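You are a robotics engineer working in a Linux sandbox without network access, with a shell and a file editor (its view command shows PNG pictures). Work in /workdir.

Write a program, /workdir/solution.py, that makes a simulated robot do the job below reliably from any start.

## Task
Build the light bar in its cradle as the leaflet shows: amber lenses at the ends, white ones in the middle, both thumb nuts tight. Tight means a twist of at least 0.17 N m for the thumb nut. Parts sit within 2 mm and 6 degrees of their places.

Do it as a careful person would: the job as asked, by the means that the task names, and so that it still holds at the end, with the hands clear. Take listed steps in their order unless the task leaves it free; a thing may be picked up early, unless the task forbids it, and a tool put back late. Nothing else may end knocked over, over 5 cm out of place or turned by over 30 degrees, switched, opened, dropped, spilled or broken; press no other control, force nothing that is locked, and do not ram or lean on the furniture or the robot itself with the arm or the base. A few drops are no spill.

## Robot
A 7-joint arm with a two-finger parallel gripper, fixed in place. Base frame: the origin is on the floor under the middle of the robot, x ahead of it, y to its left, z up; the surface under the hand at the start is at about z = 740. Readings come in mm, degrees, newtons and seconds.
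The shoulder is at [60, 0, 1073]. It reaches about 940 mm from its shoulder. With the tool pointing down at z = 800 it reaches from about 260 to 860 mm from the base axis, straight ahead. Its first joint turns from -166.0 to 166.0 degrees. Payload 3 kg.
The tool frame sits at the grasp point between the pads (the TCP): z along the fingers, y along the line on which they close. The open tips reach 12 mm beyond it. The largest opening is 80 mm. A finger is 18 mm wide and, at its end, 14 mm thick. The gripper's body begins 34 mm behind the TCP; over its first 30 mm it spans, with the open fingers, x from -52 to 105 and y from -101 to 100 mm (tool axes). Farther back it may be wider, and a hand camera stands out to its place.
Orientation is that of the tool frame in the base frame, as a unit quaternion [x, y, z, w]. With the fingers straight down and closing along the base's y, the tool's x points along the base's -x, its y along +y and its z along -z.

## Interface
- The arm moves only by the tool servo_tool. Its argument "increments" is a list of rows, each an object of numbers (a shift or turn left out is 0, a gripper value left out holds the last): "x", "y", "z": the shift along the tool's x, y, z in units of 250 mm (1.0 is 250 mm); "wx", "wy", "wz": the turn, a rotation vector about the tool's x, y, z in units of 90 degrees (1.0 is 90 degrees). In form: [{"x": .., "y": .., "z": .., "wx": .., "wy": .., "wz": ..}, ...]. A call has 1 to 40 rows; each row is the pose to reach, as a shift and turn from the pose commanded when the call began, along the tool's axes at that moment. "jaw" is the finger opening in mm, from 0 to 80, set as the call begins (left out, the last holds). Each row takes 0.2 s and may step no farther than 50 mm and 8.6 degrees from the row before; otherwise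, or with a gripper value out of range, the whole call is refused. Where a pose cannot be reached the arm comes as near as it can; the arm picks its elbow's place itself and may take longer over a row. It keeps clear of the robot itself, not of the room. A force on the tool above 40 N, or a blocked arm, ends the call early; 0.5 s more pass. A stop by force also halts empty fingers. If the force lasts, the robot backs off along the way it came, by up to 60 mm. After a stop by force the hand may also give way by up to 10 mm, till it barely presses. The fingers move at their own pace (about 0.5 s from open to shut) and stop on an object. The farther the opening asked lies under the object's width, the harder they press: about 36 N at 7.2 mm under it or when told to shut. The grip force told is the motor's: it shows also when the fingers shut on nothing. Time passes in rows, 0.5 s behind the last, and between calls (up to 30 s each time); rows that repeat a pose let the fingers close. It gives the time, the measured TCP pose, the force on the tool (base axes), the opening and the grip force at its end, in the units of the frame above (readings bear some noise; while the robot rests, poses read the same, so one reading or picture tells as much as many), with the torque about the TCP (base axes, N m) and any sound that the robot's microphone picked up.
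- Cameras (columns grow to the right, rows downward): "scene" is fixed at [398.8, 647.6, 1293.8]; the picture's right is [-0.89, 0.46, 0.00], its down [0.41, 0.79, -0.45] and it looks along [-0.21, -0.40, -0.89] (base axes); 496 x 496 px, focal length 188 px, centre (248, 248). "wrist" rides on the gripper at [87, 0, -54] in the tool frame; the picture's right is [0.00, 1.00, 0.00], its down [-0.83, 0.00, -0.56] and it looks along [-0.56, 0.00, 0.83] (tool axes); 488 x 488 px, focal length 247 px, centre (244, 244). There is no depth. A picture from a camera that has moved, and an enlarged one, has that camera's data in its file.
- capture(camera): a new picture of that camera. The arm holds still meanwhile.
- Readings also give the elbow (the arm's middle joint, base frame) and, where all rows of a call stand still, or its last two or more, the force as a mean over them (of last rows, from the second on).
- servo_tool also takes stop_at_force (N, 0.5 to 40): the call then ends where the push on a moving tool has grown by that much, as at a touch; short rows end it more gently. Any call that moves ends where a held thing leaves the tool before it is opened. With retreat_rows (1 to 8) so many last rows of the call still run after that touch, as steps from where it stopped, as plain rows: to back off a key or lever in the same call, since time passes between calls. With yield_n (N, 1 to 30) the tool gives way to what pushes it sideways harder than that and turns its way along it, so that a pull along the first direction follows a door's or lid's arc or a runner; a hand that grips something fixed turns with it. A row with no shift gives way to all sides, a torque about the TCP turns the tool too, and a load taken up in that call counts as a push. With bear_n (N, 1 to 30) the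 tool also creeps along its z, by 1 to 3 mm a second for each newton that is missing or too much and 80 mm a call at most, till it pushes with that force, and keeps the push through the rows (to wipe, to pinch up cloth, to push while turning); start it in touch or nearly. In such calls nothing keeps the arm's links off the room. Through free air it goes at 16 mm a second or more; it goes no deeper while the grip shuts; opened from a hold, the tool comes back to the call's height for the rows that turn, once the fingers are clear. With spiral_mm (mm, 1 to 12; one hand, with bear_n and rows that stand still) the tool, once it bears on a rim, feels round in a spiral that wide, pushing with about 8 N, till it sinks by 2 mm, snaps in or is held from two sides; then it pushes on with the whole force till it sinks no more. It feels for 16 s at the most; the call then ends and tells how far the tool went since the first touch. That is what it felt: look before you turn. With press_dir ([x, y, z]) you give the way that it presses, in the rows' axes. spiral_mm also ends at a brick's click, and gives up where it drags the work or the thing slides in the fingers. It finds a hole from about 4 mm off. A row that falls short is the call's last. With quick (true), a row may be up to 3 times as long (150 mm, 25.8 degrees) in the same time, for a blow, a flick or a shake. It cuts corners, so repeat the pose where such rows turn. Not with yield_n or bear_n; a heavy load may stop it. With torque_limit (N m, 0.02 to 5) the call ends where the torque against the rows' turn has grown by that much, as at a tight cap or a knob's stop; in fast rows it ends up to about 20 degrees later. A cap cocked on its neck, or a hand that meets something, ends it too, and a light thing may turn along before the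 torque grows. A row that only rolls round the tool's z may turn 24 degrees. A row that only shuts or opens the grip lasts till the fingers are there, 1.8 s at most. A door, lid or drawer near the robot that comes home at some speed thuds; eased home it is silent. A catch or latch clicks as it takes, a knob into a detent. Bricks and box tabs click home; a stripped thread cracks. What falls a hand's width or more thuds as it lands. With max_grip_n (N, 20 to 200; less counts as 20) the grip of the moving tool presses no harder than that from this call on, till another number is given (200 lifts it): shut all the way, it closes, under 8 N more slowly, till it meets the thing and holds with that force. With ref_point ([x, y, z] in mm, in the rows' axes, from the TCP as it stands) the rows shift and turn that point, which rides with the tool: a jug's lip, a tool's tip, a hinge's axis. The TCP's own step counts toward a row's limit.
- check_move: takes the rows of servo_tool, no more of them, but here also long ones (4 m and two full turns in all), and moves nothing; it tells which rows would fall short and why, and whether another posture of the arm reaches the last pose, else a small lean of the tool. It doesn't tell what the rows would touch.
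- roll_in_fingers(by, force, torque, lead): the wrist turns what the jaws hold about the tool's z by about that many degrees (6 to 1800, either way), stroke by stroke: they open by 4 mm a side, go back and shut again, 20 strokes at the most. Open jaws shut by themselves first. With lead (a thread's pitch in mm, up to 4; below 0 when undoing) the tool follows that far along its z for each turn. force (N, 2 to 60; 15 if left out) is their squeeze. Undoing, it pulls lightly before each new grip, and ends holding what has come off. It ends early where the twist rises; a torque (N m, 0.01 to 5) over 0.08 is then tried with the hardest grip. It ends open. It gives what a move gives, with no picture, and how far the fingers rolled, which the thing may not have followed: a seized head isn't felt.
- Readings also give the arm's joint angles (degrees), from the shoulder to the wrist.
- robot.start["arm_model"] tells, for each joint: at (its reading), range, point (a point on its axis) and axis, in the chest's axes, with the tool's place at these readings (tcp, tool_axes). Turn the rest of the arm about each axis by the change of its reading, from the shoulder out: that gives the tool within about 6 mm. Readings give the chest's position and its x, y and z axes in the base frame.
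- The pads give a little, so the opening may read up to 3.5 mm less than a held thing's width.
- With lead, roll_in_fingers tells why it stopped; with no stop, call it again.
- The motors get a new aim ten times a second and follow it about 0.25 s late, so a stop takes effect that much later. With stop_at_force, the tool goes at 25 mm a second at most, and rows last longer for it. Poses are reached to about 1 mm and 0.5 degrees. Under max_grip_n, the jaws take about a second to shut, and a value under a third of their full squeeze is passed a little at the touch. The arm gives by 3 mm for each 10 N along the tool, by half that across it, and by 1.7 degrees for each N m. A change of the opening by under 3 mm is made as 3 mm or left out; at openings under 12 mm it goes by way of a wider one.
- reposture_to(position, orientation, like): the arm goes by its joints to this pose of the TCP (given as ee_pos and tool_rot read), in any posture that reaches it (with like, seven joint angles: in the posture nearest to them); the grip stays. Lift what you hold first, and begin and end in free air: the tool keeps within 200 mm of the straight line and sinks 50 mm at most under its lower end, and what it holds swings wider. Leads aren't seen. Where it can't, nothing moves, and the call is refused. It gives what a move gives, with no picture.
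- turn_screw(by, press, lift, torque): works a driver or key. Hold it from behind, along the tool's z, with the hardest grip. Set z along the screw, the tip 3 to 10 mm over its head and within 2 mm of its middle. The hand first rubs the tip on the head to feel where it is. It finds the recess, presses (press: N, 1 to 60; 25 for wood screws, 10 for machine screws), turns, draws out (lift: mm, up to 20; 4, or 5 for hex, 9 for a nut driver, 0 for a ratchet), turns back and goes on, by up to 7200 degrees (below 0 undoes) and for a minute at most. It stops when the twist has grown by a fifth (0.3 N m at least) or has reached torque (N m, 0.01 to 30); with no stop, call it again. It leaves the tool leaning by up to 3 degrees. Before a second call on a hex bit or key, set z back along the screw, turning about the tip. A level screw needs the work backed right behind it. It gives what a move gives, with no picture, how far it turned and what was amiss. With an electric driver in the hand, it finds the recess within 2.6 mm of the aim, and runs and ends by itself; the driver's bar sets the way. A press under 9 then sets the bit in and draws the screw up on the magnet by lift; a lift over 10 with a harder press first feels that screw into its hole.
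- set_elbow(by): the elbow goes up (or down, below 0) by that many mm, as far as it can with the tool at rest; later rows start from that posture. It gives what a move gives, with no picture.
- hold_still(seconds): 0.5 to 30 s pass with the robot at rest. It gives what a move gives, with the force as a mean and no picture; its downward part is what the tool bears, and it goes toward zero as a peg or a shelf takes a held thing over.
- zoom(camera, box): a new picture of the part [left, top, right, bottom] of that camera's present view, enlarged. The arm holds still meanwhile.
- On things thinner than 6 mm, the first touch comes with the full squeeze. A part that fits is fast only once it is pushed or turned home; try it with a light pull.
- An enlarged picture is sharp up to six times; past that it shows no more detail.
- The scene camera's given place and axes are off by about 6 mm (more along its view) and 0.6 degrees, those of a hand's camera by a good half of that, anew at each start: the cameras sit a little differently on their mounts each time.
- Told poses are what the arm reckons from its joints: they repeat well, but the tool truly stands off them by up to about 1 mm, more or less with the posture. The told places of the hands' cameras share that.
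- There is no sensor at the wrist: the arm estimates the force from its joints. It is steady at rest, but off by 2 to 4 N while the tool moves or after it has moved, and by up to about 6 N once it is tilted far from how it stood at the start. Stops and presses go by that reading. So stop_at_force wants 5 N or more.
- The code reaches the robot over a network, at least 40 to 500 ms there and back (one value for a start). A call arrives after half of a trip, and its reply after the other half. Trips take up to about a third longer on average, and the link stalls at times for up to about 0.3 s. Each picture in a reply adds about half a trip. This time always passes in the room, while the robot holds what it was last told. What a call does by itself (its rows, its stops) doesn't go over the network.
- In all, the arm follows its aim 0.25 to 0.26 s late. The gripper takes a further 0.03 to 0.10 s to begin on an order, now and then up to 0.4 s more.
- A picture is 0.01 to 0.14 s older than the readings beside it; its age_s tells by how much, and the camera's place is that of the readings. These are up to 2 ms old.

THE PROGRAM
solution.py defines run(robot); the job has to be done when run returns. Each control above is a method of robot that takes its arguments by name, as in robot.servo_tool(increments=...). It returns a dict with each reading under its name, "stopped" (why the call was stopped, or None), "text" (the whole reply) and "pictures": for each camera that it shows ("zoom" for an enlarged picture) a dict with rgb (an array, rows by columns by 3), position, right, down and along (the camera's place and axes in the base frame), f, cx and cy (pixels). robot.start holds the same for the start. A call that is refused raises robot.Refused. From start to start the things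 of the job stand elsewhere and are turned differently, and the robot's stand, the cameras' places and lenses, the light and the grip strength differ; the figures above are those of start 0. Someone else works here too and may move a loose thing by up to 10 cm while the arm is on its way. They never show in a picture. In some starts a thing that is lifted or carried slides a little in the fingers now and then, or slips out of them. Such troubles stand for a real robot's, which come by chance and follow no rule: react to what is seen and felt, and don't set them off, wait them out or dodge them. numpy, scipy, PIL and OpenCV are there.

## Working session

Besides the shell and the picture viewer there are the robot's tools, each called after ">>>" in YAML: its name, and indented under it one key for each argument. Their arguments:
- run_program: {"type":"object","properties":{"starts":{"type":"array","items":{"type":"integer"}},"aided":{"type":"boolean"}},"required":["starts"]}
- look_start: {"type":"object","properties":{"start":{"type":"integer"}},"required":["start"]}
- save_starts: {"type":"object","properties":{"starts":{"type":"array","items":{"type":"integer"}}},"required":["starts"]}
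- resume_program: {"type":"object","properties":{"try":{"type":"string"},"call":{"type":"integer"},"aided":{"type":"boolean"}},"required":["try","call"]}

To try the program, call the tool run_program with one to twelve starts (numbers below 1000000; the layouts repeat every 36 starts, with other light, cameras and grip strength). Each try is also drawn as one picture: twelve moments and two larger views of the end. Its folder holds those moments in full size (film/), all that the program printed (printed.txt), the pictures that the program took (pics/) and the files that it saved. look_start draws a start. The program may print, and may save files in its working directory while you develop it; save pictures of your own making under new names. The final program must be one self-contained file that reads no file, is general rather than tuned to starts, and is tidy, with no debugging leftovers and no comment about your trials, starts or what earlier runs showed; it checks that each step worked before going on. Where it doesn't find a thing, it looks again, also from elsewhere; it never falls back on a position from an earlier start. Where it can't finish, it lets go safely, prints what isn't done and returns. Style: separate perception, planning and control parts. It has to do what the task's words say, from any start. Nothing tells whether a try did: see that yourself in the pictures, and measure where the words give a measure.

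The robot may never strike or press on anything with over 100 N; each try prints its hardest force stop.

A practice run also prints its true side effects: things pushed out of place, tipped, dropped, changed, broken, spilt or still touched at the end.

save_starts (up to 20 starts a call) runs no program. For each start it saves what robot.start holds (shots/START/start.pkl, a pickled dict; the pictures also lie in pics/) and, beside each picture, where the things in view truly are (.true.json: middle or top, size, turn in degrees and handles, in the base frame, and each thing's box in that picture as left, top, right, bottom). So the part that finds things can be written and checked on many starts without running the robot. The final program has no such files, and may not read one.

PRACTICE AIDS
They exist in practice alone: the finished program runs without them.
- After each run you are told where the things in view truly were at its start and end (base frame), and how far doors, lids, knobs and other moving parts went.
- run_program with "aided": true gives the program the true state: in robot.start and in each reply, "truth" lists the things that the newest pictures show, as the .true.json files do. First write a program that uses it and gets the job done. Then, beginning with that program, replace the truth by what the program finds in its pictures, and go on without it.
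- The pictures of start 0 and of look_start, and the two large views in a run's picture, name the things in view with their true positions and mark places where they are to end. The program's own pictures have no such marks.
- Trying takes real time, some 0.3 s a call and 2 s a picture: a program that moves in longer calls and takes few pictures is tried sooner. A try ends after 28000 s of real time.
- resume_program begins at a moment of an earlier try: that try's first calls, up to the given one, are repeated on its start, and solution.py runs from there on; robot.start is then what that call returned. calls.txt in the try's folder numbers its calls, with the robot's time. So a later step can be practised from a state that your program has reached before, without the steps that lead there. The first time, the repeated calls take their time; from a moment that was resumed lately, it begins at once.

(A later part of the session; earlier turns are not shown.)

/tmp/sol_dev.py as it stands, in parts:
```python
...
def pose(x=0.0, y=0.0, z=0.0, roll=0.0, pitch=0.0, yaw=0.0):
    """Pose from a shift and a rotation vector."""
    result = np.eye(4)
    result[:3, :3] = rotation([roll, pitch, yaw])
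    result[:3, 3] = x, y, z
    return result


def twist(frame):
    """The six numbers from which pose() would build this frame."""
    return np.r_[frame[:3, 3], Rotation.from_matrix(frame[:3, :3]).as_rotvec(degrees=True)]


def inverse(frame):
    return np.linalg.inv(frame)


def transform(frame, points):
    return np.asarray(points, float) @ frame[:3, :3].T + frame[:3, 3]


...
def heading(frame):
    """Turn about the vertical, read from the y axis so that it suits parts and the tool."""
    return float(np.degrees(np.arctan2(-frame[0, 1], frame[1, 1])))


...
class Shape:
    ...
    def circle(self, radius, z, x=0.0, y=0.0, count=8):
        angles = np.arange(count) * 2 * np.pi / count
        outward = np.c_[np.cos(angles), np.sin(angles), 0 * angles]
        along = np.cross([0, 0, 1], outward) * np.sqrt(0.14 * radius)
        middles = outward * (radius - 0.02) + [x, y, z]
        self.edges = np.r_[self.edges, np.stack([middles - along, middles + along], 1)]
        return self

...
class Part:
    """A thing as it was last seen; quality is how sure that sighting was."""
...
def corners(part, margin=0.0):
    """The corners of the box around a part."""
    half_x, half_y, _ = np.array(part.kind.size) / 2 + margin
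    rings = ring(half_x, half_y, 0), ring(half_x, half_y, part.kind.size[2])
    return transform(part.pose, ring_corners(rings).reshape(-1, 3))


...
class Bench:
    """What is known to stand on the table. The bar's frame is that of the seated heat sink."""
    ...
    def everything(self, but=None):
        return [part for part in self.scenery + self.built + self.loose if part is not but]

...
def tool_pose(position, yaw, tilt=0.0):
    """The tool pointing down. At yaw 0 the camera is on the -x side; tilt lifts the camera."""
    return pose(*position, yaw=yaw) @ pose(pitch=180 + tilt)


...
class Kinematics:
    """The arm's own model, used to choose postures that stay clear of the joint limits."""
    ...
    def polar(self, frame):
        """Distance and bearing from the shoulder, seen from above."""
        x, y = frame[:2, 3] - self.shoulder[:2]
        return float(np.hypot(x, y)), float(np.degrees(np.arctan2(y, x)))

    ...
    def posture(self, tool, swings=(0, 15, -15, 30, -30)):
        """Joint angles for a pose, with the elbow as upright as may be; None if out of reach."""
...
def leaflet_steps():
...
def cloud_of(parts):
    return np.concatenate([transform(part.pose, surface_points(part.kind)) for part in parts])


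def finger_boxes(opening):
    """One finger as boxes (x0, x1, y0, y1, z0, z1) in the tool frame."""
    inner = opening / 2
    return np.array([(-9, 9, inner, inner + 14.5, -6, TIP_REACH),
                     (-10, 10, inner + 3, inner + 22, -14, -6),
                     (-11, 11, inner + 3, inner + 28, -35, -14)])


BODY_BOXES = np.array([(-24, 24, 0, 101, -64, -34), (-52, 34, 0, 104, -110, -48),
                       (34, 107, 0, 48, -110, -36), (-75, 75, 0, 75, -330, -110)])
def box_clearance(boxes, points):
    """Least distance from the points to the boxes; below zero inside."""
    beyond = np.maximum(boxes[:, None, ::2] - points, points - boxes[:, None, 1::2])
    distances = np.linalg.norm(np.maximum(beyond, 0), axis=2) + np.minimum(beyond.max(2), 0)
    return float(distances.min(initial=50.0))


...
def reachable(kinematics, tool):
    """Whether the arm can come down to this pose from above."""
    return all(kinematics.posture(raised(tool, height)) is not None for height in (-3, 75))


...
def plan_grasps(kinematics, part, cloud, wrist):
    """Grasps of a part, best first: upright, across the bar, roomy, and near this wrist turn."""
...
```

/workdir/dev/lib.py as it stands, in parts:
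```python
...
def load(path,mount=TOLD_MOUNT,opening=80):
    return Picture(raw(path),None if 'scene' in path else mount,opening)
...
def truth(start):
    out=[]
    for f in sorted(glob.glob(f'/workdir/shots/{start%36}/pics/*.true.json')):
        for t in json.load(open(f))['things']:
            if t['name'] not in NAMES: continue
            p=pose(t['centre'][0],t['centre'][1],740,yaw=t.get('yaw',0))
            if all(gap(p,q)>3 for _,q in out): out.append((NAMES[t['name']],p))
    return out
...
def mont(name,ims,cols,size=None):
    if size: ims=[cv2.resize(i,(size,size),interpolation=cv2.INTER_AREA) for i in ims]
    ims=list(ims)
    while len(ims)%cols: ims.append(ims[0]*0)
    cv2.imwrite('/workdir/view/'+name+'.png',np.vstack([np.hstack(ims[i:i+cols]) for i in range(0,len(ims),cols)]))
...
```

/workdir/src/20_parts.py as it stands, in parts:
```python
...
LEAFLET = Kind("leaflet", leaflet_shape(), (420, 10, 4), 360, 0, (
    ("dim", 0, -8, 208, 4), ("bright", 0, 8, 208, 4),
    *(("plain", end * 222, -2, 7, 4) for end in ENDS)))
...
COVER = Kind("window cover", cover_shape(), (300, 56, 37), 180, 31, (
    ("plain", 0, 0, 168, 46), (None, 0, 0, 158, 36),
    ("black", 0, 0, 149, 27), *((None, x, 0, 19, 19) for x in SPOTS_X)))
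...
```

```bash
cd /workdir && cat src/30_match.py src/35_find.py src/38_calib.py; cat dev/tail.py dev/mk.sh dev/nonut.py dev/t10.py dev/lib.py dev/m.py
```

```text
# ======================================================================================
# Perception
# ======================================================================================

TOLD_MOUNT = pose(86.65, 0, -52.75, pitch=-34.23) @ pose(yaw=90)
SEEN = 0.47  # least share of its edges that a part must show
FAIR = 0.38  # least quality of a sighting, by edges and colours together
STANDING = (2, 2, 1, 0.3, 0.3, 2)  # doubt in the pose of a part that was seen on the table


class Picture:
    """A picture with its camera. For the wrist camera, mount is its true pose on the tool."""

    def __init__(self, data, mount=None, opening=None, table_tint=None):
        self.rgb = np.asarray(data["rgb"], np.float32)
        self.focal = data["f"]
        self.centre = np.array([data["cx"], data["cy"]]) - 0.5
        self.camera = pose(*data["position"])
        axes = np.c_[data["right"], data["down"], data["along"]]
        self.camera[:3, :3] = Rotation.from_matrix(axes).as_matrix()
        self.screen = np.zeros((0, 4, 3))
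        self.opening, self.table_tint = opening, table_tint
        if mount is not None:
            self.tool = self.camera @ inverse(TOLD_MOUNT)
            self.screen = transform(self.tool, hand_shape(opening).faces)
            self.remount(mount)

    def remount(self, mount):
        self.camera = self.tool @ mount

    @property
    def eye(self):
        return self.camera[:3, 3]

    def project(self, points):
        local = (points - self.eye) @ self.camera[:3, :3]
        return self.centre + self.focal * local[..., :2] / np.maximum(local[..., 2:], 1e-3)

    def shows(self, points, faces=()):
        """Which points are inside the picture and hidden by neither the hand nor the faces."""
        pixels = self.project(points)
        inside = ((pixels > 2) & (pixels < np.array(self.rgb.shape[1::-1]) - 3)).all(1)
        return inside & ~hidden(points, self.eye, np.concatenate([self.screen, *faces]))

    def sample(self, pixels, image=None):
        image = self.rgb if image is None else image
        flat = pixels.reshape(-1, pixels.shape[-2], 2).astype(np.float32)
        values = cv2.remap(image, flat, None, cv2.INTER_LINEAR, borderMode=cv2.BORDER_REPLICATE)
        return values.reshape(pixels.shape[:-1] + image.shape[2:])

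    @cached_property
    def colours(self):
        return colour_maps(self, self.table_tint)


@dataclass
class Match:
    """A fitted pose, the share of the visible edge pieces that were found, and its certainty."""
    pose: np.ndarray
    support: float = 0.0
    pieces: int = 0
    information: np.ndarray = field(default_factory=lambda: np.zeros((6, 6)))


def scan_edges(picture, ends, normals, reach):
    """For each piece and each offset across it: the nearest edge's offset and its clearness."""
    offsets = np.arange(-reach, reach + 1.0)
    along = ends[:, :1] + np.linspace(0, 1, 16)[:, None] * (ends[:, 1:] - ends[:, :1])
    profiles = picture.sample(along[:, :, None] + offsets[:, None] * normals[:, None, None]).mean(1)
    slope = np.linalg.norm(ndimage.gaussian_filter1d(profiles, 0.9, axis=1, order=1), axis=2)
    before, after = np.roll(slope, 1, axis=1), np.roll(slope, -1, axis=1)
    noise = np.clip(3.5 * np.percentile(slope, 25), 0.8, 2.5)
    peaks = (slope > before) & (slope >= after) & (slope > noise)
    peaks &= slope > 0.3 * ndimage.maximum_filter1d(slope, 7, axis=1)
    peaks[:, [0, -1]] = False
    places = offsets + 0.5 * (before - after) / np.minimum(before - 2 * slope + after, -1e-6)
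    nearest = ndimage.distance_transform_edt(~peaks, (1e4, 1), False, True)[1]
    clearness = peaks * slope ** 2 / (slope ** 2 + 2 * noise ** 2)
    return np.take_along_axis(places, nearest, 1), np.take_along_axis(clearness, nearest, 1)


def match_once(picture, shape, start, prior, spread, scatter, faces):
    """Slide the projected edges onto those of the picture, from many starts near this pose."""
    edges = shape.edges_from(transform(inverse(start), picture.eye))
    placed = transform(start, edges)
    seen = picture.shows(placed.reshape(-1, 3), [transform(start, shape.faces), *faces])
    ends = picture.project(placed)
    keep = seen.reshape(-1, 2).all(1) & (np.linalg.norm(ends[:, 1] - ends[:, 0], axis=1) > 0.7)
    if keep.sum() < 6:
        return Match(start)
    edges, ends = edges[keep], ends[keep]
    normals = unit(ends[:, 1] - ends[:, 0]) @ np.array([[0, 1], [-1, 0]])
    nudged = [picture.project(transform(start @ pose(*step), edges)) for step in 0.01 * np.eye(6)]
    jacobian = 100 * np.einsum("pnk,nk->np", (np.array(nudged) - ends).mean(2), normals)
    reach = int(np.clip(2.5 * scatter * np.linalg.norm(jacobian * spread, axis=1).max(), 3, 70)) + 5
    places, clearness = scan_edges(picture, ends, normals, reach)

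    rows, pull, stiffness = np.arange(len(edges)), twist(inverse(start) @ prior), 1 / spread ** 2
    steps = np.random.default_rng(0).normal(size=(250 if scatter else 1, 6)) * spread * scatter
    steps[0] = 0
    for width in 4, 3, 2, 1.5, 1, 1, 0.8, 0.8:
        shifts = steps @ jacobian.T
        columns = np.clip(np.rint(shifts).astype(int) + reach, 0, 2 * reach)
        found = places[rows, columns]
        weights = clearness[rows, columns] * np.exp(-0.5 * ((found - shifts) / width) ** 2)
        information = (weights[:, None] * jacobian.T) @ jacobian
        wanted = (weights * found) @ jacobian + stiffness * pull
        steps = np.linalg.solve(information + np.diag(stiffness), wanted[..., None])[..., 0]
    best = np.argmax(weights.sum(1) - 0.3 * ((steps - pull) ** 2) @ stiffness)
    return Match(start @ pose(*steps[best]), weights[best].mean(), len(edges), information[best])


def match(picture, shape, guess, spread, faces=()):
    """Fit a shape to a picture. Spread is the doubt in the guess, along and about its axes."""
    result = Match(guess)
    for scatter in 1.0, 0.4, 0.0:
        result = match_once(picture, shape, result.pose, guess, np.array(spread, float),
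                            scatter, faces)
    return result



def match_widely(picture, shape, guess, spread, faces=(), tries=12):
    """Like match, for a guess that may be far off."""
    spread = np.array(spread, float)
    offsets = np.random.default_rng(0).normal(size=(tries, 6)) * spread
    offsets[0] = 0
    fits = [match(picture, shape, guess @ pose(*offset), spread / 2, faces) for offset in offsets]
    best = max(fits, key=lambda fit: fit.support * fit.pieces / (fit.pieces + 8))
    return match(picture, shape, best.pose, spread / 4, faces)


def tints(rgb):
    """Brightness, blueness and redness on a log scale, where light and cast are mere offsets."""
    return np.log(rgb + 4) @ np.float32([[1 / 3, -0.5, 1], [1 / 3, -0.5, -1], [1 / 3, 1, 0]])


def ramp(values, none, full):
    return np.clip((values - none) / (full - none), 0, 1)


def colour_maps(picture, table_tint):
    """How well each pixel suits each colour name, judged against the table around it."""
    def blur(image, sigma):
        return cv2.GaussianBlur(image, (0, 0), sigma)

    values = tints(blur(picture.rgb, 0.8))
    reference = np.median(values, (0, 1)) if table_tint is None else table_tint
    light, blue, red = np.moveaxis(values - np.float32(reference), 2, 0)
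    scale = picture.focal / (picture.eye[2] - TABLE_Z)
    table = ramp(np.hypot(blue, red), 0.06, 0.03) + 1e-4
    light = light - blur(table * light, 30 * scale) / blur(table, 30 * scale)
    neutral = ramp(blue, 0.04, 0.09) * ramp(blue, 0.45, 0.3) * ramp(red, 0.04, 0.01)
    amber = ramp(red + 0.29 * blue, -0.02, 0.03)
    return {"plain": ramp(np.hypot(blue, red), 0.12, 0.06), "dull": ramp(abs(blue), 0.4, 0.25),
            "bright": ramp(light, 0.12, 0.28), "dim": ramp(light, 0.28, 0.12),
            "neutral": neutral, "white": neutral * ramp(light, 0.05, 0.2),
            "grey": neutral * ramp(light, 0.3, 0.15) * ramp(light, -0.6, -0.45),
            "black": ramp(light, -0.2, -0.45), "blue": ramp(blue, 0.3, 0.5),
            "yellow": ramp(blue, -0.12, -0.3) * (1 - amber), "amber": ramp(red, 0.05, 0.12) * amber,
            "ridge": ramp(light - blur(light, 4 * scale), 0.0, 0.08)}


def patch_masks(kind, points):
    """Which of the points (in the part's frame) belong to each of its colours."""
    masks = {}
    for colour, x, y, half_x, half_y in kind.patches:
        inside = (abs(points[..., 0] - x) <= half_x) & (abs(points[..., 1] - y) <= half_y)
        masks = {name: mask & ~inside for name, mask in masks.items()}
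        if colour:
            masks[colour] = masks.get(colour, False) | inside
    return masks


def level_grid(low, high, cell, z):
    xs, ys = (np.arange(start, end + cell / 2, cell) for start, end in zip(low, high))
    return np.stack(np.broadcast_arrays(xs, ys[:, None], z), -1)


def colour_score(picture, kind, frame, faces=()):
    """How well the colours on a part's top suit it, from 0 to 1."""
    half = np.array(kind.size[:2]) / 2 + 20
    points = level_grid(-half, half, 3.0 if kind.long else 1.5, kind.size[2]).reshape(-1, 3)
    shares = []
    for colour, mask in patch_masks(kind, points).items():
        placed = transform(frame, points[mask])
        placed = placed[picture.shows(placed, faces)]
        if len(placed):
            shares.append(picture.sample(picture.project(placed), picture.colours[colour]).mean())
    return float(np.prod(shares) ** (1 / len(shares))) if shares else 0.0


def likely_poses(picture, kind, middle, extent, faces):
    """Poses on the table where the colours suit this kind, best first."""
    coarse = level_grid(middle - extent, middle + extent, 10.0, TABLE_Z + kind.size[2])
    seen = picture.shows(coarse.reshape(-1, 3), faces).reshape(coarse.shape[:2])
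    if not seen.any():
        return []
    cell = 4.0 if kind.long else 2.0
    grid = level_grid(coarse[seen].min(0)[:2], coarse[seen].max(0)[:2], cell, coarse[0, 0, 2])
    columns, rows = np.moveaxis(np.rint((grid - coarse[0, 0])[..., :2] / 10).astype(int), 2, 0)
    pixels = picture.project(grid)
    layers = {patch[0]: picture.sample(pixels, picture.colours[patch[0]]) * seen[rows, columns]
              for patch in kind.patches if patch[0]}
    half = np.ceil((kind.radius + 20) / cell) * cell * np.ones(2)
    window = level_grid(-half, half, cell, 0.0)
    yaws = np.arange(0, kind.symmetry, np.degrees(3 * cell / kind.radius) * 0.7)
    scores = np.ones((len(yaws), *grid.shape[:2]), np.float32)
    for score, yaw in zip(scores, yaws):
        for colour, mask in patch_masks(kind, window @ rotation([0, 0, yaw])).items():
            score *= cv2.filter2D(layers[colour], -1, np.float32(mask / mask.sum()),
                                  borderType=cv2.BORDER_CONSTANT)
    best = cv2.GaussianBlur(scores.max(0), (0, 0), 1.0)
    peaks = np.argwhere((best == ndimage.maximum_filter(best, 13)) & (best > 0.5 ** len(layers)))
    peaks = sorted(map(tuple, peaks), key=lambda peak: -best[peak])[:10]
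    return [pose(*grid[peak][:2], TABLE_Z, yaw=yaws[scores[(..., *peak)].argmax()]) for peak in peaks]


@dataclass(eq=False)
class Part:
    """A thing as it was last seen; quality is how sure that sighting was."""
    kind: Kind
    pose: np.ndarray
    quality: float = 0.0


def recognise(picture, kind, guess, spread, faces=()):
    """Fit a part near a guess. An LED module is also tried a quarter turn on, for its pin holes."""
    turns = (0, 90) if kind is MODULE else (0,)
    fit = max((match(picture, kind.shape, guess @ pose(yaw=turn), spread, faces) for turn in turns),
              key=lambda found: found.support)
    return Part(kind, fit.pose, fit.support * colour_score(picture, kind, fit.pose, faces))


def find(picture, kind, faces=(), middle=None, extent=400.0):
    """All things in a picture that may be of this kind and stand on the table."""
    middle = picture.eye[:2] if middle is None else middle
    spread = (8, 6, 1.5, 0.3, 0.3, 2) if kind.long else (3, 3, 1, 0.3, 0.3, 6)
    return [recognise(picture, kind, guess, spread, faces)
            for guess in likely_poses(picture, kind, middle, extent, faces)]


def match_fingers(picture):
    """Where the pads seem to be; any offset from the tool is the camera's own."""
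    pads = Shape()
    pads.edges = hand_shape(picture.opening).edges
    picture.screen = pads.faces
    return match(picture, pads, picture.tool, (3.5, 3.5, 4, 0.3, 0.3, 0.3))


def whitener(fit, slack):
    """The matrix that turns an error in a fitted pose into standard deviations."""
    covariance = np.linalg.inv(fit.information + 1e-6 * np.eye(6)) + np.diag(np.square(slack))
    return np.linalg.inv(np.linalg.cholesky(covariance))


def calibrate(finger_views, cradle_views):
    """The wrist camera's true mount and the cradle's pose, from (picture, match) pairs."""
    first = cradle_views[0][1].pose
    level = pose(*first[:2, 3], TABLE_Z, yaw=heading(first))
    slacks = [np.repeat([0.08, 0.1], 3)] * len(finger_views)
    slacks += [np.repeat([0.3, 0.05], 3)] * len(cradle_views)
    views = [(picture.tool, inverse(picture.camera) @ fit.pose, whitener(fit, slack))
             for (picture, fit), slack in zip(finger_views + cradle_views, slacks)]

    def errors(values):
        mount, cradle = TOLD_MOUNT @ pose(*values[:6]), level @ pose(*values[6:])
        rows = [values / (4, 4, 4, 0.4, 0.4, 0.4, 50, 50, 1.0, 0.1, 0.1, 10)]
        for index, (tool, seen, weight) in enumerate(views):
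            body = tool if index < len(finger_views) else cradle
            rows.append(weight @ twist(inverse(tool @ mount @ seen) @ body))
        return np.concatenate(rows)

    best = least_squares(errors, least_squares(errors, np.zeros(12)).x, loss="soft_l1", f_scale=2).x
    calibrate.errors = errors(best)  #DEV
    return TOLD_MOUNT @ pose(*best[:6]), level @ pose(*best[6:])


def table_tint(pictures, cradle):
    """The table's colour, from a band around the cradle."""
    points = level_grid((-205, -65), (205, 65), 5.0, 0.0).reshape(-1, 3)
    band = transform(cradle, points[(abs(points[:, :2]) > (183, 48)).any(1)])
    samples = [view.sample(view.project(band))[view.shows(band)] for view in pictures]
    return np.median(tints(np.concatenate(samples)), 0)

# ---- dev tail ----
import pickle,time as _time,io
np.set_printoptions(precision=2,suppress=True,linewidth=170)
LOG=open('log.txt','w'); T0=_time.time(); CALLS=[0]; PICS=[]
QUIET={'time_s','tool_rot','joint angles','elbow','chest position','chest axes',"joints allow a turn about the tool's z of",'truth','mean force'}
def note(*a): print(f'[{CALLS[0]} p{len(PICS)}]',*a,file=LOG,flush=True)
def state(a,tag): r=a.reading; note('   ',tag,r['ee_pos'],'F',r['force'],'w',r['gripper_width'],r['finger_force'],(r['stopped'] or '')[:18])
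KINDS={k.name:k for k in LOOSE_KINDS+(LEAFLET,)}
def checkpoint(b):
    note('==',b.todo[0],'t',b.arm.reading['time_s'],'real',round(_time.time()-T0))
    P=lambda ps:[(p.kind.name,p.pose,p.quality) for p in ps]
    pickle.dump(dict(mount=b.eye.mount,tint=b.eye.table_tint,cradle=b.bench.cradle.pose,bar=b.bench.bar,scenery=P(b.bench.scenery),loose=P(b.bench.loose),done=len(b.bench.done),aim=b.arm.aim,
        reading={k:v for k,v in b.arm.reading.items() if k not in('pictures','truth')}),open(f'ck{CALLS[0]:03d}.pkl','wb'))
class Proxy:
    def __init__(s,r): s.r=r; s.start=r.start; s.Refused=r.Refused
    def __getattr__(s,n):
        def f(**k):
            CALLS[0]+=1; out=getattr(s.r,n)(**k)
            if out.get('pictures'):
                PICS.append(1)
                if 'truth' in out: print(len(PICS),[(t['name'],t['centre'],t.get('yaw'),t.get('tilt')) for t in out['truth']],file=open('truth.txt','a'))
            for l in out['text'].split('\n'):
                if any(w in l.lower() for w in('sound','heard','thud','crack','click')): note('!! sound',l)
            return out
        return f
def restore(robot,path):
    c=pickle.load(open(path,'rb')); robot=Proxy(robot); robot.start=pickle.load(open('/workdir/shots/0/start.pkl','rb')); b=Builder(robot); CALLS[0]=int(path[-7:-4])
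    b.eye.mount,b.eye.table_tint=c['mount'],c['tint']; b.bench=B=Bench(c['cradle']); B.bar=c['bar']
    B.scenery,B.loose=([Part(KINDS[n],p,q) for n,p,q in c[k]] for k in('scenery','loose')); B.done=b.todo[:c['done']]; b.todo=b.todo[c['done']:]
    b.arm.reading,b.arm.aim=c['reading'],c['aim']; return b
_run=run
def run(robot):
    _run(Proxy(robot)); note('== end real',round(_time.time()-T0))
#!/bin/sh
# mk.sh final | mk.sh [extra tail files]
cd /workdir
if [ "$1" = final ]; then cat src/*.py | grep -v '#DEV$' > solution.py; else cat src/*.py dev/tail.py "$@" > solution.py; fi
python3 -m py_compile solution.py && rm -rf __pycache__

Builder.tighten=lambda s,st: None
# planning over all layouts, from truth + scene-picture cradle/leaflet
from lib import *
out={}
for s in range(36):
    st=pickle.load(open(f'/workdir/shots/{s}/start.pkl','rb')); K=Kinematics(st); pic=Picture(st['pictures']['scene'])
    cr=Scout(types.SimpleNamespace(start=st),K,None,None).find_cradle(); B=Bench(cr)
    pic=Picture(st['pictures']['scene'],table_tint=table_tint([pic],cr)); 
    F=[p for p in find(pic,LEAFLET,middle=cr[:2,3],extent=500.) if (inverse(cr)@p.pose)[1,3]>80 and p.quality>.5]; B.scenery=sorted(F,key=lambda p:-p.quality)[:1]
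    B.loose=[Part(k,p,1) for k,p in truth(s)]; out[s]=cr,[p.pose for p in B.scenery]
    line=f'{s} start {twist(inverse(cr)@pose(*st["ee_pos"]))[:3].round()} r{K.polar(cr)[0]:.0f} leaf {[twist(inverse(cr)@p.pose)[[0,1,5]].round() for p in B.scenery]}'; t=time.time()
    for step in leaflet_steps():
        c=[p for p in B.loose if p.kind is step.kind]
        if c:
            gs=[(next(plan_grasps(K,p,cloud_of(B.everything(p)),0),None),p) for p in c]; g,p=min(gs,key=lambda x:x[0].cost if x[0] else 1e9); B.loose.remove(p)
            if g is None: line+=f' | NOGRASP {step} r{K.polar(p.pose)[0]:.0f}'
            else:
                held=inverse(g.tool)@p.pose; h=plan_placing(K,step,B.seated(step).pose,held,g.width,cloud_of(B.everything()))
                if g.cost>16 or h is None: line+=f' | {step.kind.name[:8]} r{K.polar(p.pose)[0]:.0f} t{tool_tilt(g.tool):.0f} c{g.cost:.0f}'+('' if h is not None else ' park' if plan_parking(K,B,p.kind,held,g.tool) is not None else ' NOPARK')
                if h is not None:
                    path=plan_carry(K,g.tool,raised(B.seated(step).pose,max(step.entry+28,52))@inverse(h),p.kind,h,cloud_of(B.everything()))
                    bad=sum(K.posture(x) is None for x in path)
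                    if bad or max(x[2,3] for x in path)>900: line+=f' | PATH {step} bad{bad} z{max(x[2,3] for x in path):.0f}'
        B.done.append(step)
    print(line,f'{time.time()-t:.0f}s',flush=True)
pickle.dump(out,open('/tmp/lay.pkl','wb'))
import glob,json,pickle,sys,time,types,os
_src=''.join(open(f).read() for f in sorted(glob.glob('/workdir/src/*.py')))
open('/tmp/sol_dev.py','w').write(_src+'\ndef note(*a): pass\n'); sys.path.insert(0,'/tmp')
from sol_dev import *
import sol_dev
def raw(path):
    d=json.load(open(path.replace('.png','.json'))); d['rgb']=cv2.imread(path)[:,:,::-1].copy(); return d
def load(path,mount=TOLD_MOUNT,opening=80):
    return Picture(raw(path),None if 'scene' in path else mount,opening)
NAMES={'finned heat sink':SINK,'driver block':DRIVER,'square led module':MODULE,'square reflector':REFLECTOR,'amber lens':AMBER_LENS,'white lens':WHITE_LENS,'end block':BLOCK,'window cover':COVER,'thumb nut':NUT}
def truth(start):
    out=[]
    for f in sorted(glob.glob(f'/workdir/shots/{start%36}/pics/*.true.json')):
        for t in json.load(open(f))['things']:
            if t['name'] not in NAMES: continue
            p=pose(t['centre'][0],t['centre'][1],740,yaw=t.get('yaw',0))
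            if all(gap(p,q)>3 for _,q in out): out.append((NAMES[t['name']],p))
    return out
def canvas(pic,s=2,g=0.8):
    return cv2.resize((255*(pic.rgb[:,:,::-1]/255)**g).astype('u1'),None,fx=s,fy=s,interpolation=cv2.INTER_CUBIC)
def draw(im,pic,shape,P,col=(0,255,0),faces=()):
    s=im.shape[0]/pic.rgb.shape[0]
    e=transform(P,shape.edges_from(transform(inverse(P),pic.eye)))
    ok=pic.shows(e.reshape(-1,3),[transform(P,shape.faces),*faces]).reshape(-1,2).all(1)
    for a,b in ((pic.project(e[ok])+0.5)*s-0.5)*16:
        cv2.line(im,tuple(a.astype(int)),tuple(b.astype(int)),col,1,cv2.LINE_AA,4)
def mont(name,ims,cols,size=None):
    if size: ims=[cv2.resize(i,(size,size),interpolation=cv2.INTER_AREA) for i in ims]
    ims=list(ims)
    while len(ims)%cols: ims.append(ims[0]*0)
    cv2.imwrite('/workdir/view/'+name+'.png',np.vstack([np.hstack(ims[i:i+cols]) for i in range(0,len(ims),cols)]))
np.set_printoptions(precision=2,suppress=True,linewidth=170)
import cv2,glob,sys,numpy as np
# m.py out cols size gamma files...
out,cols,size,g=sys.argv[1],int(sys.argv[2]),int(sys.argv[3]),float(sys.argv[4])
ims=[]
for f in sys.argv[5:]:
    im=cv2.imread(f); im=cv2.resize(im,(size,size),interpolation=cv2.INTER_AREA if size<im.shape[0] else cv2.INTER_CUBIC)
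    im=(255*(im/255.)**g).astype('u1'); cv2.putText(im,f.split('/')[-1][:-4],(3,13),0,0.45,(0,255,255),1); ims.append(im)
while len(ims)%cols: ims.append(ims[0]*0)
cv2.imwrite('/workdir/view/'+out+'.png',np.vstack([np.hstack(ims[i:i+cols]) for i in range(0,len(ims),cols)]))
```

```bash
cd /workdir/dev && time python3 t10.py; ls /workdir/view | head -80; ls /workdir/runs
```

```text
0 start [ 10. -11. 332.] r541 leaf [array([ -3., 168.,  -0.])] | LED modu r818 t-20 c60 park | reflecto r839 t-20 c36 | end bloc r621 t10 c50 park | NOGRASP window cover r657 1s
1 start [ 320. -118.  245.] r536 leaf [array([ -2., 206.,   3.])] | NOGRASP reflector at +97 mm r855 | end bloc r608 t20 c27 | NOGRASP window cover r675 1s
2 start [-247.  -48.  267.] r398 leaf [] | heat sin r278 t20 c29 1s
3 start [-346.  -86.  298.] r473 leaf [array([ 27., 232.,  -4.])] | reflecto r802 t10 c19 | amber le r798 t10 c20 1s
4 start [223.  -8. 245.] r483 leaf [array([-24., 239.,   3.])] | NOGRASP LED module at +97 mm r834 | end bloc r624 t-0 c19 1s
5 start [152. -27. 320.] r469 leaf [array([ 32., 235.,   4.])] | reflecto r800 t10 c19 1s
6 start [-182. -198.  292.] r440 leaf [array([-18., 217.,   1.])] | end bloc r270 t10 c18 | NOGRASP window cover r543 1s
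7 start [-328. -107.  271.] r514 leaf [array([-79., 237., -10.])] | NOGRASP window cover r618 1s
8 start [191.  23. 332.] r435 leaf [array([108., 219.,   5.])] | heat sin r282 t10 c19 | reflecto r822 t10 c20 | PATH reflector at +45 mm bad0 z958 | reflecto r735 t-10 c29 | PATH reflector at +97 mm bad0 z906 | NOGRASP window cover r560 1s
9 start [-87. -16. 289.] r418 leaf [array([  9., 199.,   1.])] | heat sin r278 t20 c29 | LED modu r399 t30 c73 park | NOGRASP reflector at +97 mm r713 | NOGRASP window cover r523 1s
10 start [-285. -110.  323.] r425 leaf [] | end bloc r267 t20 c29 1s
11 start [-134.  -68.  244.] r428 leaf [] | NOGRASP heat sink r348 | driver b r248 t30 c38 park | reflecto r249 t20 c28 1s
12 start [-215. -189.  343.] r497 leaf [array([ -9., 216.,  -3.])] | window c r639 t-0 c17 1s
13 start [-118. -214.  278.] r556 leaf [array([ 35., 222.,  -5.])] | LED modu r575 t-0 c35 park | reflecto r813 t10 c21 | NOGRASP window cover r657 1s
14 start [ 409. -113.  245.] r480 leaf [array([-75., 219.,  -2.])] | NOGRASP window cover r590 1s
15 start [160. -34. 322.] r457 leaf [array([ 36., 198.,  -7.])] | driver b r287 t10 c19 | LED modu r844 t20 c37 | white le r285 t10 c18 | PATH end block at -137 mm bad0 z948 | NOGRASP window cover r550 1s
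16 start [-111. -107.  284.] r503 leaf [array([-12., 228.,  -3.])] | reflecto r802 t10 c21 | NOGRASP end block at -137 mm r840 1s
17 start [-398. -119.  327.] r510 leaf [array([ 10., 239.,   8.])] | driver b r458 t-0 c20 | NOGRASP LED module at +97 mm r817 | reflecto r842 t20 c30 | PATH reflector at +97 mm bad0 z923 1s
18 start [201. -30. 283.] r483 leaf [array([ 11., 217.,  -5.])] | reflecto r803 t-10 c27 | PATH amber lens at +97 mm bad0 z928 | end bloc r500 t-0 c35 park | NOGRASP window cover r648 1s
19 start [270. -79. 282.] r413 leaf [array([ 66., 245.,   1.])] | heat sin r294 t10 c18 | LED modu r843 t20 c31 | PATH LED module at +97 mm bad0 z919 1s
20 start [ 57. -83. 345.] r453 leaf [array([ 27., 247.,   5.])] | heat sin r295 t10 c18 | reflecto r815 t10 c20 | white le r278 t10 c18 | window c r619 t-0 c21 1s
21 start [-385.  -74.  240.] r409 leaf [array([ 39., 240.,  -0.])] | LED modu r209 t30 c39 park | window c r577 t10 c36 1s
22 start [145.  34. 253.] r420 leaf [array([-44., 235.,  -2.])] | LED modu r687 t-0 c40 park | end bloc r645 t-20 c37 park 1s
23 start [-21.  11. 314.] r412 leaf [array([ 52., 225.,   4.])] | heat sin r283 t10 c19 | LED modu r720 t10 c20 | PATH LED module at +97 mm bad0 z909 | NOGRASP window cover r531 1s
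24 start [-103. -102.  276.] r527 leaf [array([-45., 238.,  -3.])] | NOGRASP window cover r647 1s
25 start [-225. -162.  239.] r411 leaf [array([  7., 192.,   2.])] | heat sin r288 t10 c19 | LED modu r640 t-0 c33 park | LED modu r722 t-20 c65 park | end bloc r692 t-20 c63 park | NOGRASP window cover r540 1s
26 start [ -43. -110.  286.] r474 leaf [array([ 69., 225.,  -0.])] | NOGRASP heat sink r394 | LED modu r803 t10 c45 park | window c r598 t10 c30 1s
27 start [-66. -31. 278.] r431 leaf [array([ -0., 183.,  -3.])] | heat sin r287 t10 c19 | NOGRASP LED module at +97 mm r583 | NOGRASP window cover r514 1s
28 start [150. -25. 280.] r403 leaf [array([-43., 247.,   5.])] | heat sin r285 t10 c19 | LED modu r703 t-0 c17 | NOGRASP window cover r515 1s
29 start [ 375. -127.  242.] r511 leaf [array([ 12., 248.,   2.])] | driver b r382 t-0 c19 | LED modu r812 t10 c20 | LED modu r663 t20 c43 | reflecto r808 t10 c20 | NOGRASP window cover r620 1s
30 start [-121.  -64.  255.] r532 leaf [array([ 36., 209.,  10.])] | reflecto r799 t10 c20 | reflecto r862 t40 c50 park | NOGRASP window cover r632 1s
31 start [ -33. -127.  244.] r472 leaf [array([ 38., 229.,  -1.])] | LED modu r834 t20 c31 | NOGRASP reflector at +97 mm r823 1s
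32 start [ -54. -118.  303.] r522 leaf [array([-13., 173.,   1.])] | LED modu r577 t-0 c34 park | NOGRASP window cover r623 1s
33 start [-193.  -34.  299.] r419 leaf [array([ -9., 246.,   0.])] | heat sin r298 t10 c18 | LED modu r293 t10 c18 | LED modu r652 t10 c20 1s
34 start [-166.  -46.  263.] r423 leaf [] | LED modu r806 t10 c19 1s
35 start [-72. -21. 252.] r506 leaf [array([-20., 193.,  -1.])] | LED modu r813 t10 c20 | LED modu r676 t10 c21 | NOGRASP LED module at +97 mm r849 | reflecto r809 t10 c19 | NOGRASP window cover r565 1s
a.png
b.png
blk.png
c.png
cr.png
cv.png
f.png
hs.png
l.png
lay.png
leaf0.png
leaf1.png
leaf2.png
lens.png
m0.png
m8.png
nut.png
rf.png
s0.png
sc.png
scenes0.png
scenes1.png
scenes2.png
002_start1
004_start1
005_start1
006_start1
007_start2
008_start2
009_start2
010_start2
011_start0
011_start16
011_start21
011_start8
012_start2
013_start2
014_start2
real	1m40.425s
user	1m40.433s
sys	0m0.224s
```

View /workdir/start0/pics/000_scene.png

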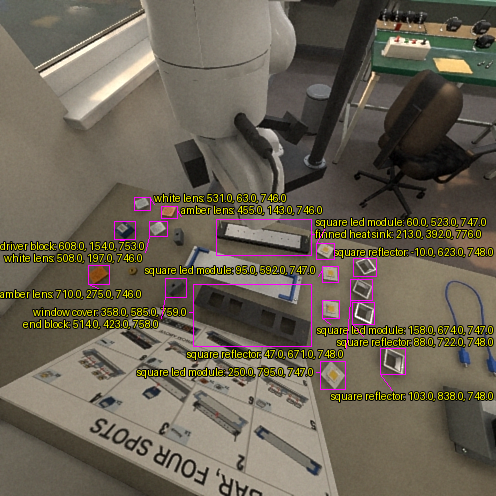

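```bash
cd /workdir/dev && cat > t11.py <<'EOF'
from lib import *
L=pickle.load(open('/tmp/lay.pkl','rb')); pickle.dump(L,open('/workdir/dev/lay.pkl','wb'))
def why(tool,opening,parts):
    out=[]
    for p in parts:
        pts=transform(inverse(tool),cloud_of([p])); pts[:,1]=abs(pts[:,1])
        for nm,bx in (('f',finger_boxes(opening)),('b',BODY_BOXES)):
            for i,b in enumerate(bx):
                c=box_clearance(b[None],pts)
                if c<(4 if nm=='b' else 1): out.append(f'{p.kind.name[:6]}:{nm}{i}={c:.1f}')
    return ' '.join(out)
ims=[]
for s in range(36):
    st=pickle.load(open(f'/workdir/shots/{s}/start.pkl','rb')); K=Kinematics(st); cr,lf=L[s]; B=Bench(cr); B.scenery=[Part(LEAFLET,p) for p in lf]
    B.loose=[Part(k,p,1) for k,p in truth(s)]
    im=np.full((260,420,3),255,'u1'); P=lambda pts:((transform(inverse(cr),pts)[:,:2]*[.36,-.36]+[215,170])*16).astype(int)
    for p in B.everything():
        cv2.polylines(im,[P(corners(p)[:4])],True,(0,0,0),1,cv2.LINE_AA,4)
    for r in 270,796: cv2.circle(im,tuple(P([K.shoulder])[0]),int(r*.36*16),(200,200,100),1,cv2.LINE_AA,4)
    bad=0
    for step in leaflet_steps():
        c=[p for p in B.loose if p.kind is step.kind]
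        if c:
            gs=[(next(plan_grasps(K,p,cloud_of(B.everything(p)),0),None),p) for p in c]; g,p=min(gs,key=lambda x:x[0].cost if x[0] else 1e9); B.loose.remove(p)
            if g is None or g.cost>32:
                print(s,step,twist(inverse(cr)@p.pose)[[0,1,5]].round(),'r',round(K.polar(p.pose)[0]),'leaf',[twist(inverse(cr)@q)[[0,1,5]].round() for q in lf],'cost',g and round(g.cost))
                cv2.fillPoly(im,[P(corners(p)[:4])],(0,0,255) if g is None else (0,160,255),cv2.LINE_AA,4); bad+=p.kind is not COVER
                for turn in (0,180) if p.kind.long else (0,90,180,270):
                    for tilt in (0,) if p.kind is COVER else (0,10,-10,20,-20,30):
                        tool=tool_pose(p.pose[:3,3]+[0,0,p.kind.grip_z+abs(tilt)/10],heading(p.pose)+turn,tilt); w=p.kind.size[0 if turn%180 else 1]
                        if K.posture(tool) is not None and g is None: print('     ',turn,tilt,reachable(K,tool),why(tool,w+7,B.everything()))
        B.done.append(step)
    cv2.putText(im,str(s),(5,20),0,.7,(255,0,0),2)
    if bad: ims.append(im)
mont('lay',ims,4)
EOF
python3 t11.py
```

```text
0 LED module at +97 mm [-283.  176.   61.] r 818 leaf [array([ -3., 168.,  -0.])] cost 60
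0 reflector at +97 mm [-418.  103.   -8.] r 839 leaf [array([ -3., 168.,  -0.])] cost 36
0 end block at -137 mm [166.  99. 151.] r 621 leaf [array([ -3., 168.,  -0.])] cost 50
0 window cover [-58. 103. 178.] r 657 leaf [array([ -3., 168.,  -0.])] cost None
      0 0 True leafle:b0=2.2 amber :b0=-0.3 white :b0=-0.3
      180 0 True leafle:b0=2.2 amber :b0=-0.3 white :b0=-0.3
1 reflector at +97 mm [-327.  194.  -46.] r 855 leaf [array([ -2., 206.,   3.])] cost None
      0 30 True leafle:b1=-2.8
1 window cover [ 12. 146.  -3.] r 675 leaf [array([ -2., 206.,   3.])] cost None
      0 0 True leafle:b0=-1.2 leafle:b1=1.2
      180 0 True leafle:b0=-1.2 leafle:b1=-0.1
4 LED module at +97 mm [-328.  266. -172.] r 834 leaf [array([-24., 239.,   3.])] cost None
      90 20 True leafle:b0=-9.7 leafle:b1=-11.5
      90 30 True leafle:b0=-9.7 leafle:b1=-6.7
      270 -20 True leafle:b0=-9.7 leafle:b1=-11.5 reflec:b2=-2.3
6 window cover [  14.  112. -179.] r 543 leaf [array([-18., 217.,   1.])] cost None
      0 0 True white :b0=-0.3
      180 0 True white :b0=-0.3
7 window cover [-82. 100.  -1.] r 618 leaf [array([-79., 237., -10.])] cost None
      0 0 True amber :b0=-0.3 white :b0=-0.3
      180 0 True heat s:b1=0.7 amber :b0=-0.3 white :b0=-0.3
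8 window cover [-34. 120. -12.] r 560 leaf [array([108., 219.,   5.])] cost None
      0 0 True white :b0=-0.3
      180 0 True white :b0=-0.3
9 LED module at +97 mm [-115.  -56.    4.] r 399 leaf [array([  9., 199.,   1.])] cost 73
9 reflector at +97 mm [-258.  223.  173.] r 713 leaf [array([  9., 199.,   1.])] cost None
      0 0 True leafle:b2=-22.1 leafle:b3=-16.9
      0 10 True leafle:b2=-23.3 leafle:b3=-4.8
      0 -10 True leafle:b1=0.6 leafle:b2=-23.8 leafle:b3=-18.2
      0 20 True leafle:b2=-16.6
      0 -20 True leafle:b1=-12.2 leafle:b2=-23.7 leafle:b3=-20.3
      0 30 True leafle:b2=-9.9
      90 0 True leafle:b0=-12.6 leafle:b1=-11.4 leafle:b2=2.6 leafle:b3=-16.9
      90 10 True leafle:b0=-4.7 leafle:b1=-6.1 leafle:b2=1.6 leafle:b3=3.9
      90 -10 True leafle:b0=-14.6 leafle:b1=-21.8 leafle:b3=-28.4
      90 20 True leafle:b0=2.3 leafle:b1=2.6 leafle:b2=0.6
      90 -20 True leafle:b0=-14.2 leafle:b1=-26.0 leafle:b3=-36.4
      90 30 True leafle:b2=1.6
      180 0 True leafle:b1=-1.4 leafle:b3=-16.9
      180 10 True leafle:b1=-14.4 leafle:b3=-18.2
      180 20 True leafle:b1=-24.7 leafle:b3=-20.3
      180 30 True leafle:b0=3.1 leafle:b1=-24.3 leafle:b3=-24.1
      270 0 True leafle:b0=-12.6 leafle:b1=-23.1 leafle:b3=-16.9
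      270 10 True leafle:b0=-14.6 leafle:b1=-25.6 leafle:b3=-28.4
      270 -10 True leafle:b0=-4.7 leafle:b1=-15.5 leafle:b3=3.9
      270 20 True leafle:b0=-14.2 leafle:b1=-26.0 leafle:b3=-36.4
      270 -20 True leafle:b0=2.3 leafle:b1=-5.2
9 window cover [ 19. 107.   3.] r 523 leaf [array([  9., 199.,   1.])] cost None
      0 0 True white :b0=-0.3
      180 0 True white :b0=-0.3
11 heat sink [ 40. -71. 179.] r 348 leaf [] cost None
      0 0 True cradle:f0=-2.3
      0 10 True cradle:f0=-1.7
      0 -10 True cradle:f0=-2.2
      0 20 True cradle:f0=-1.4
      0 -20 True cradle:f0=-1.3 cradle:b2=-1.5
      0 30 True cradle:f0=-1.6
      180 0 True cradle:f0=-2.3
      180 10 True cradle:f0=-2.2
      180 -10 False cradle:f0=-1.7
      180 20 True cradle:f0=-1.3
      180 30 True cradle:f0=-0.6
11 driver block [ 255. -175.  -47.] r 248 leaf [] cost 38
13 LED module at +97 mm [-192.  -96.  -28.] r 575 leaf [array([ 35., 222.,  -5.])] cost 35
13 window cover [ 19. 113.   7.] r 657 leaf [array([ 35., 222.,  -5.])] cost None
      0 0 True white :b0=-0.3
      180 0 True white :b0=-0.3
14 window cover [ 24. 115.   1.] r 590 leaf [array([-75., 219.,  -2.])] cost None
      0 0 True white :b0=-0.3
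      180 0 True white :b0=-0.3
15 LED module at +97 mm [-337.  237.  -78.] r 844 leaf [array([ 36., 198.,  -7.])] cost 37
15 window cover [ -5. 100.  -5.] r 550 leaf [array([ 36., 198.,  -7.])] cost None
      0 0 True white :b0=-0.3
      180 0 True white :b0=-0.3
16 end block at -137 mm [288. 307.   8.] r 840 leaf [array([-12., 228.,  -3.])] cost None
      90 -20 True leafle:b0=-6.0 leafle:b1=-14.4
      270 20 True leafle:b0=-6.0 leafle:b1=-13.0
      270 30 True leafle:b0=-6.0 leafle:b1=-11.7
17 LED module at +97 mm [-292.  255.  105.] r 817 leaf [array([ 10., 239.,   8.])] cost None
      0 -10 True leafle:b0=-2.3 leafle:b1=-19.9
      0 -20 True leafle:b0=-5.6 leafle:b1=-19.9
      180 10 True leafle:b0=-2.3 leafle:b1=-19.9
      180 20 True leafle:b0=-5.6 leafle:b1=-19.9
      180 30 True leafle:b0=-8.2 leafle:b1=-19.9
18 end block at -137 mm [236.  28. 108.] r 500 leaf [array([ 11., 217.,  -5.])] cost 35
18 window cover [-38. 161.   2.] r 648 leaf [array([ 11., 217.,  -5.])] cost None
      0 0 True leafle:b0=-1.3 leafle:b1=-0.4
      180 0 True leafle:b0=-1.3 leafle:b1=2.2
21 LED module at +97 mm [   6. -200.  -91.] r 209 leaf [array([ 39., 240.,  -0.])] cost 39
21 window cover [  27.  168. -176.] r 577 leaf [array([ 39., 240.,  -0.])] cost 36
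22 LED module at +97 mm [-224.  184.   -1.] r 687 leaf [array([-44., 235.,  -2.])] cost 40
22 end block at -137 mm [221. 250.   3.] r 645 leaf [array([-44., 235.,  -2.])] cost 37
23 window cover [ 11. 121.  -0.] r 531 leaf [array([ 52., 225.,   4.])] cost None
      0 0 True white :b0=0.1
      180 0 True white :b0=0.1
24 window cover [-23. 119.  -9.] r 647 leaf [array([-45., 238.,  -3.])] cost None
      0 0 True white :b0=-0.3
      180 0 True white :b0=-0.3
25 LED module at +45 mm [-266.  128.  -97.] r 640 leaf [array([  7., 192.,   2.])] cost 33
25 LED module at +97 mm [-275.  219. -108.] r 722 leaf [array([  7., 192.,   2.])] cost 65
25 end block at -137 mm [271. 270. -66.] r 692 leaf [array([  7., 192.,   2.])] cost 63
25 window cover [-77. 112.  -1.] r 540 leaf [array([  7., 192.,   2.])] cost None
      0 0 True amber :b0=-0.3 white :b0=-0.3
      180 0 True amber :b0=-0.3 white :b0=-0.3
26 heat sink [-18. -87.   1.] r 394 leaf [array([ 69., 225.,  -0.])] cost None
      0 0 True cradle:f0=-0.9
      0 10 True cradle:f0=-0.9
      0 -10 False cradle:f0=-0.9
      0 20 True cradle:f0=-0.9
      0 30 True cradle:f0=-0.3
      180 0 True cradle:f0=-0.9
      180 10 True cradle:f0=-0.9
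      180 -10 True cradle:f0=-0.9
      180 20 True cradle:f0=-0.9
      180 -20 True cradle:f0=-0.9
      180 30 True cradle:f0=-0.9
26 LED module at +97 mm [-258.  257.  155.] r 803 leaf [array([ 69., 225.,  -0.])] cost 45
27 LED module at +97 mm [-148.  117. -100.] r 583 leaf [array([ -0., 183.,  -3.])] cost None
      0 0 True leafle:b2=-1.9 window:f1=-1.8 window:f2=-7.3
      0 10 True window:f1=-1.8 window:f2=-7.3
      0 -10 True leafle:b2=-14.7 window:f1=-2.3 window:f2=-7.8
      0 20 True window:f1=-1.8 window:f2=-6.8 window:b0=2.7
      0 -20 True leafle:b2=-23.4 window:f1=-2.3 window:f2=-8.3
      0 30 True heat s:b1=3.7 heat s:b3=-0.9 window:f1=-1.3 window:f2=-6.4 window:b0=-1.8
      90 0 True leafle:b0=0.6 leafle:b1=2.7
      90 10 True leafle:b0=1.2
      90 -10 False leafle:b0=-1.0 leafle:b1=1.1
      90 20 True leafle:b0=2.3 LED mo:b1=0.9
      90 30 True leafle:b0=0.1 leafle:b1=0.4 heat s:b1=2.8 LED mo:b1=-7.3 window:b0=2.6 window:b1=-3.1
      180 0 True heat s:b2=3.1 window:f1=-1.8 window:f2=-7.3
      180 10 True window:f1=-2.3 window:f2=-7.8
      180 -10 True heat s:b2=-9.6 LED mo:b2=-0.8 window:f1=-1.8 window:f2=-7.3
      180 20 True window:f1=-2.3 window:f2=-8.3
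      180 -20 True cradle:b2=-3.2 heat s:b2=-19.6 LED mo:b2=-0.8 window:f1=-1.8 window:f2=-6.8 window:b0=2.7
      180 30 True leafle:b3=-7.8 window:f1=-2.3 window:f2=-8.8
      270 0 True leafle:b0=0.6 leafle:b1=0.4
      270 10 True leafle:b0=-1.0 leafle:b1=-0.5
      270 -10 True leafle:b0=1.2 window:b2=-4.4
      270 20 True leafle:b0=-1.0 leafle:b1=-2.7
      270 -20 True leafle:b0=2.3 window:b2=-18.4
      270 30 True leafle:b0=-2.6 leafle:b1=-8.8
27 window cover [45. 88. -4.] r 514 leaf [array([ -0., 183.,  -3.])] cost None
      0 0 True white :b0=-0.3
      180 0 True white :b0=-0.3
28 window cover [-13. 110.   5.] r 515 leaf [array([-43., 247.,   5.])] cost None
      0 0 True white :b0=-0.3
      180 0 True white :b0=-0.3
29 LED module at +97 mm [-235.   31.  -95.] r 663 leaf [array([ 12., 248.,   2.])] cost 43
29 window cover [  2. 117.  -1.] r 620 leaf [array([ 12., 248.,   2.])] cost None
      0 0 True white :b0=0.7 white :b0=0.4
      180 0 True white :b0=0.7 white :b0=0.4
30 reflector at +97 mm [-292.  247.   76.] r 862 leaf [array([ 36., 209.,  10.])] cost 50
30 window cover [-52.  91.  -1.] r 632 leaf [array([ 36., 209.,  10.])] cost None
      0 0 True amber :b0=-0.3 white :b0=-0.3
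      180 0 True amber :b0=-0.3 white :b0=-0.3
31 reflector at +97 mm [-273.  273. -144.] r 823 leaf [array([ 38., 229.,  -1.])] cost None
      90 10 True leafle:b1=-13.3
      90 20 True leafle:b1=-17.3
      90 30 True leafle:b1=-21.3
      270 -10 True leafle:b1=-7.5
      270 -20 True leafle:b1=-13.3
32 LED module at +97 mm [-216.   -8.   94.] r 577 leaf [array([-13., 173.,   1.])] cost 34
32 window cover [  2. 101.   1.] r 623 leaf [array([-13., 173.,   1.])] cost None
      0 0 True white :b0=3.6 white :b0=-0.3
      180 0 True white :b0=3.6 white :b0=-0.3
35 LED module at +97 mm [-321.  206.  -41.] r 849 leaf [array([-20., 193.,  -1.])] cost None
      0 20 True leafle:b1=-18.8
      0 30 True leafle:b0=-0.6 leafle:b1=-18.8
      180 -20 True leafle:b1=-13.5 reflec:b2=-2.9
35 window cover [110.  93. 169.] r 565 leaf [array([-20., 193.,  -1.])] cost None
      0 0 True white :b0=1.6 amber :b0=-0.3
      180 0 True heat s:b1=0.7 white :b0=1.6 amber :b0=-0.3
```

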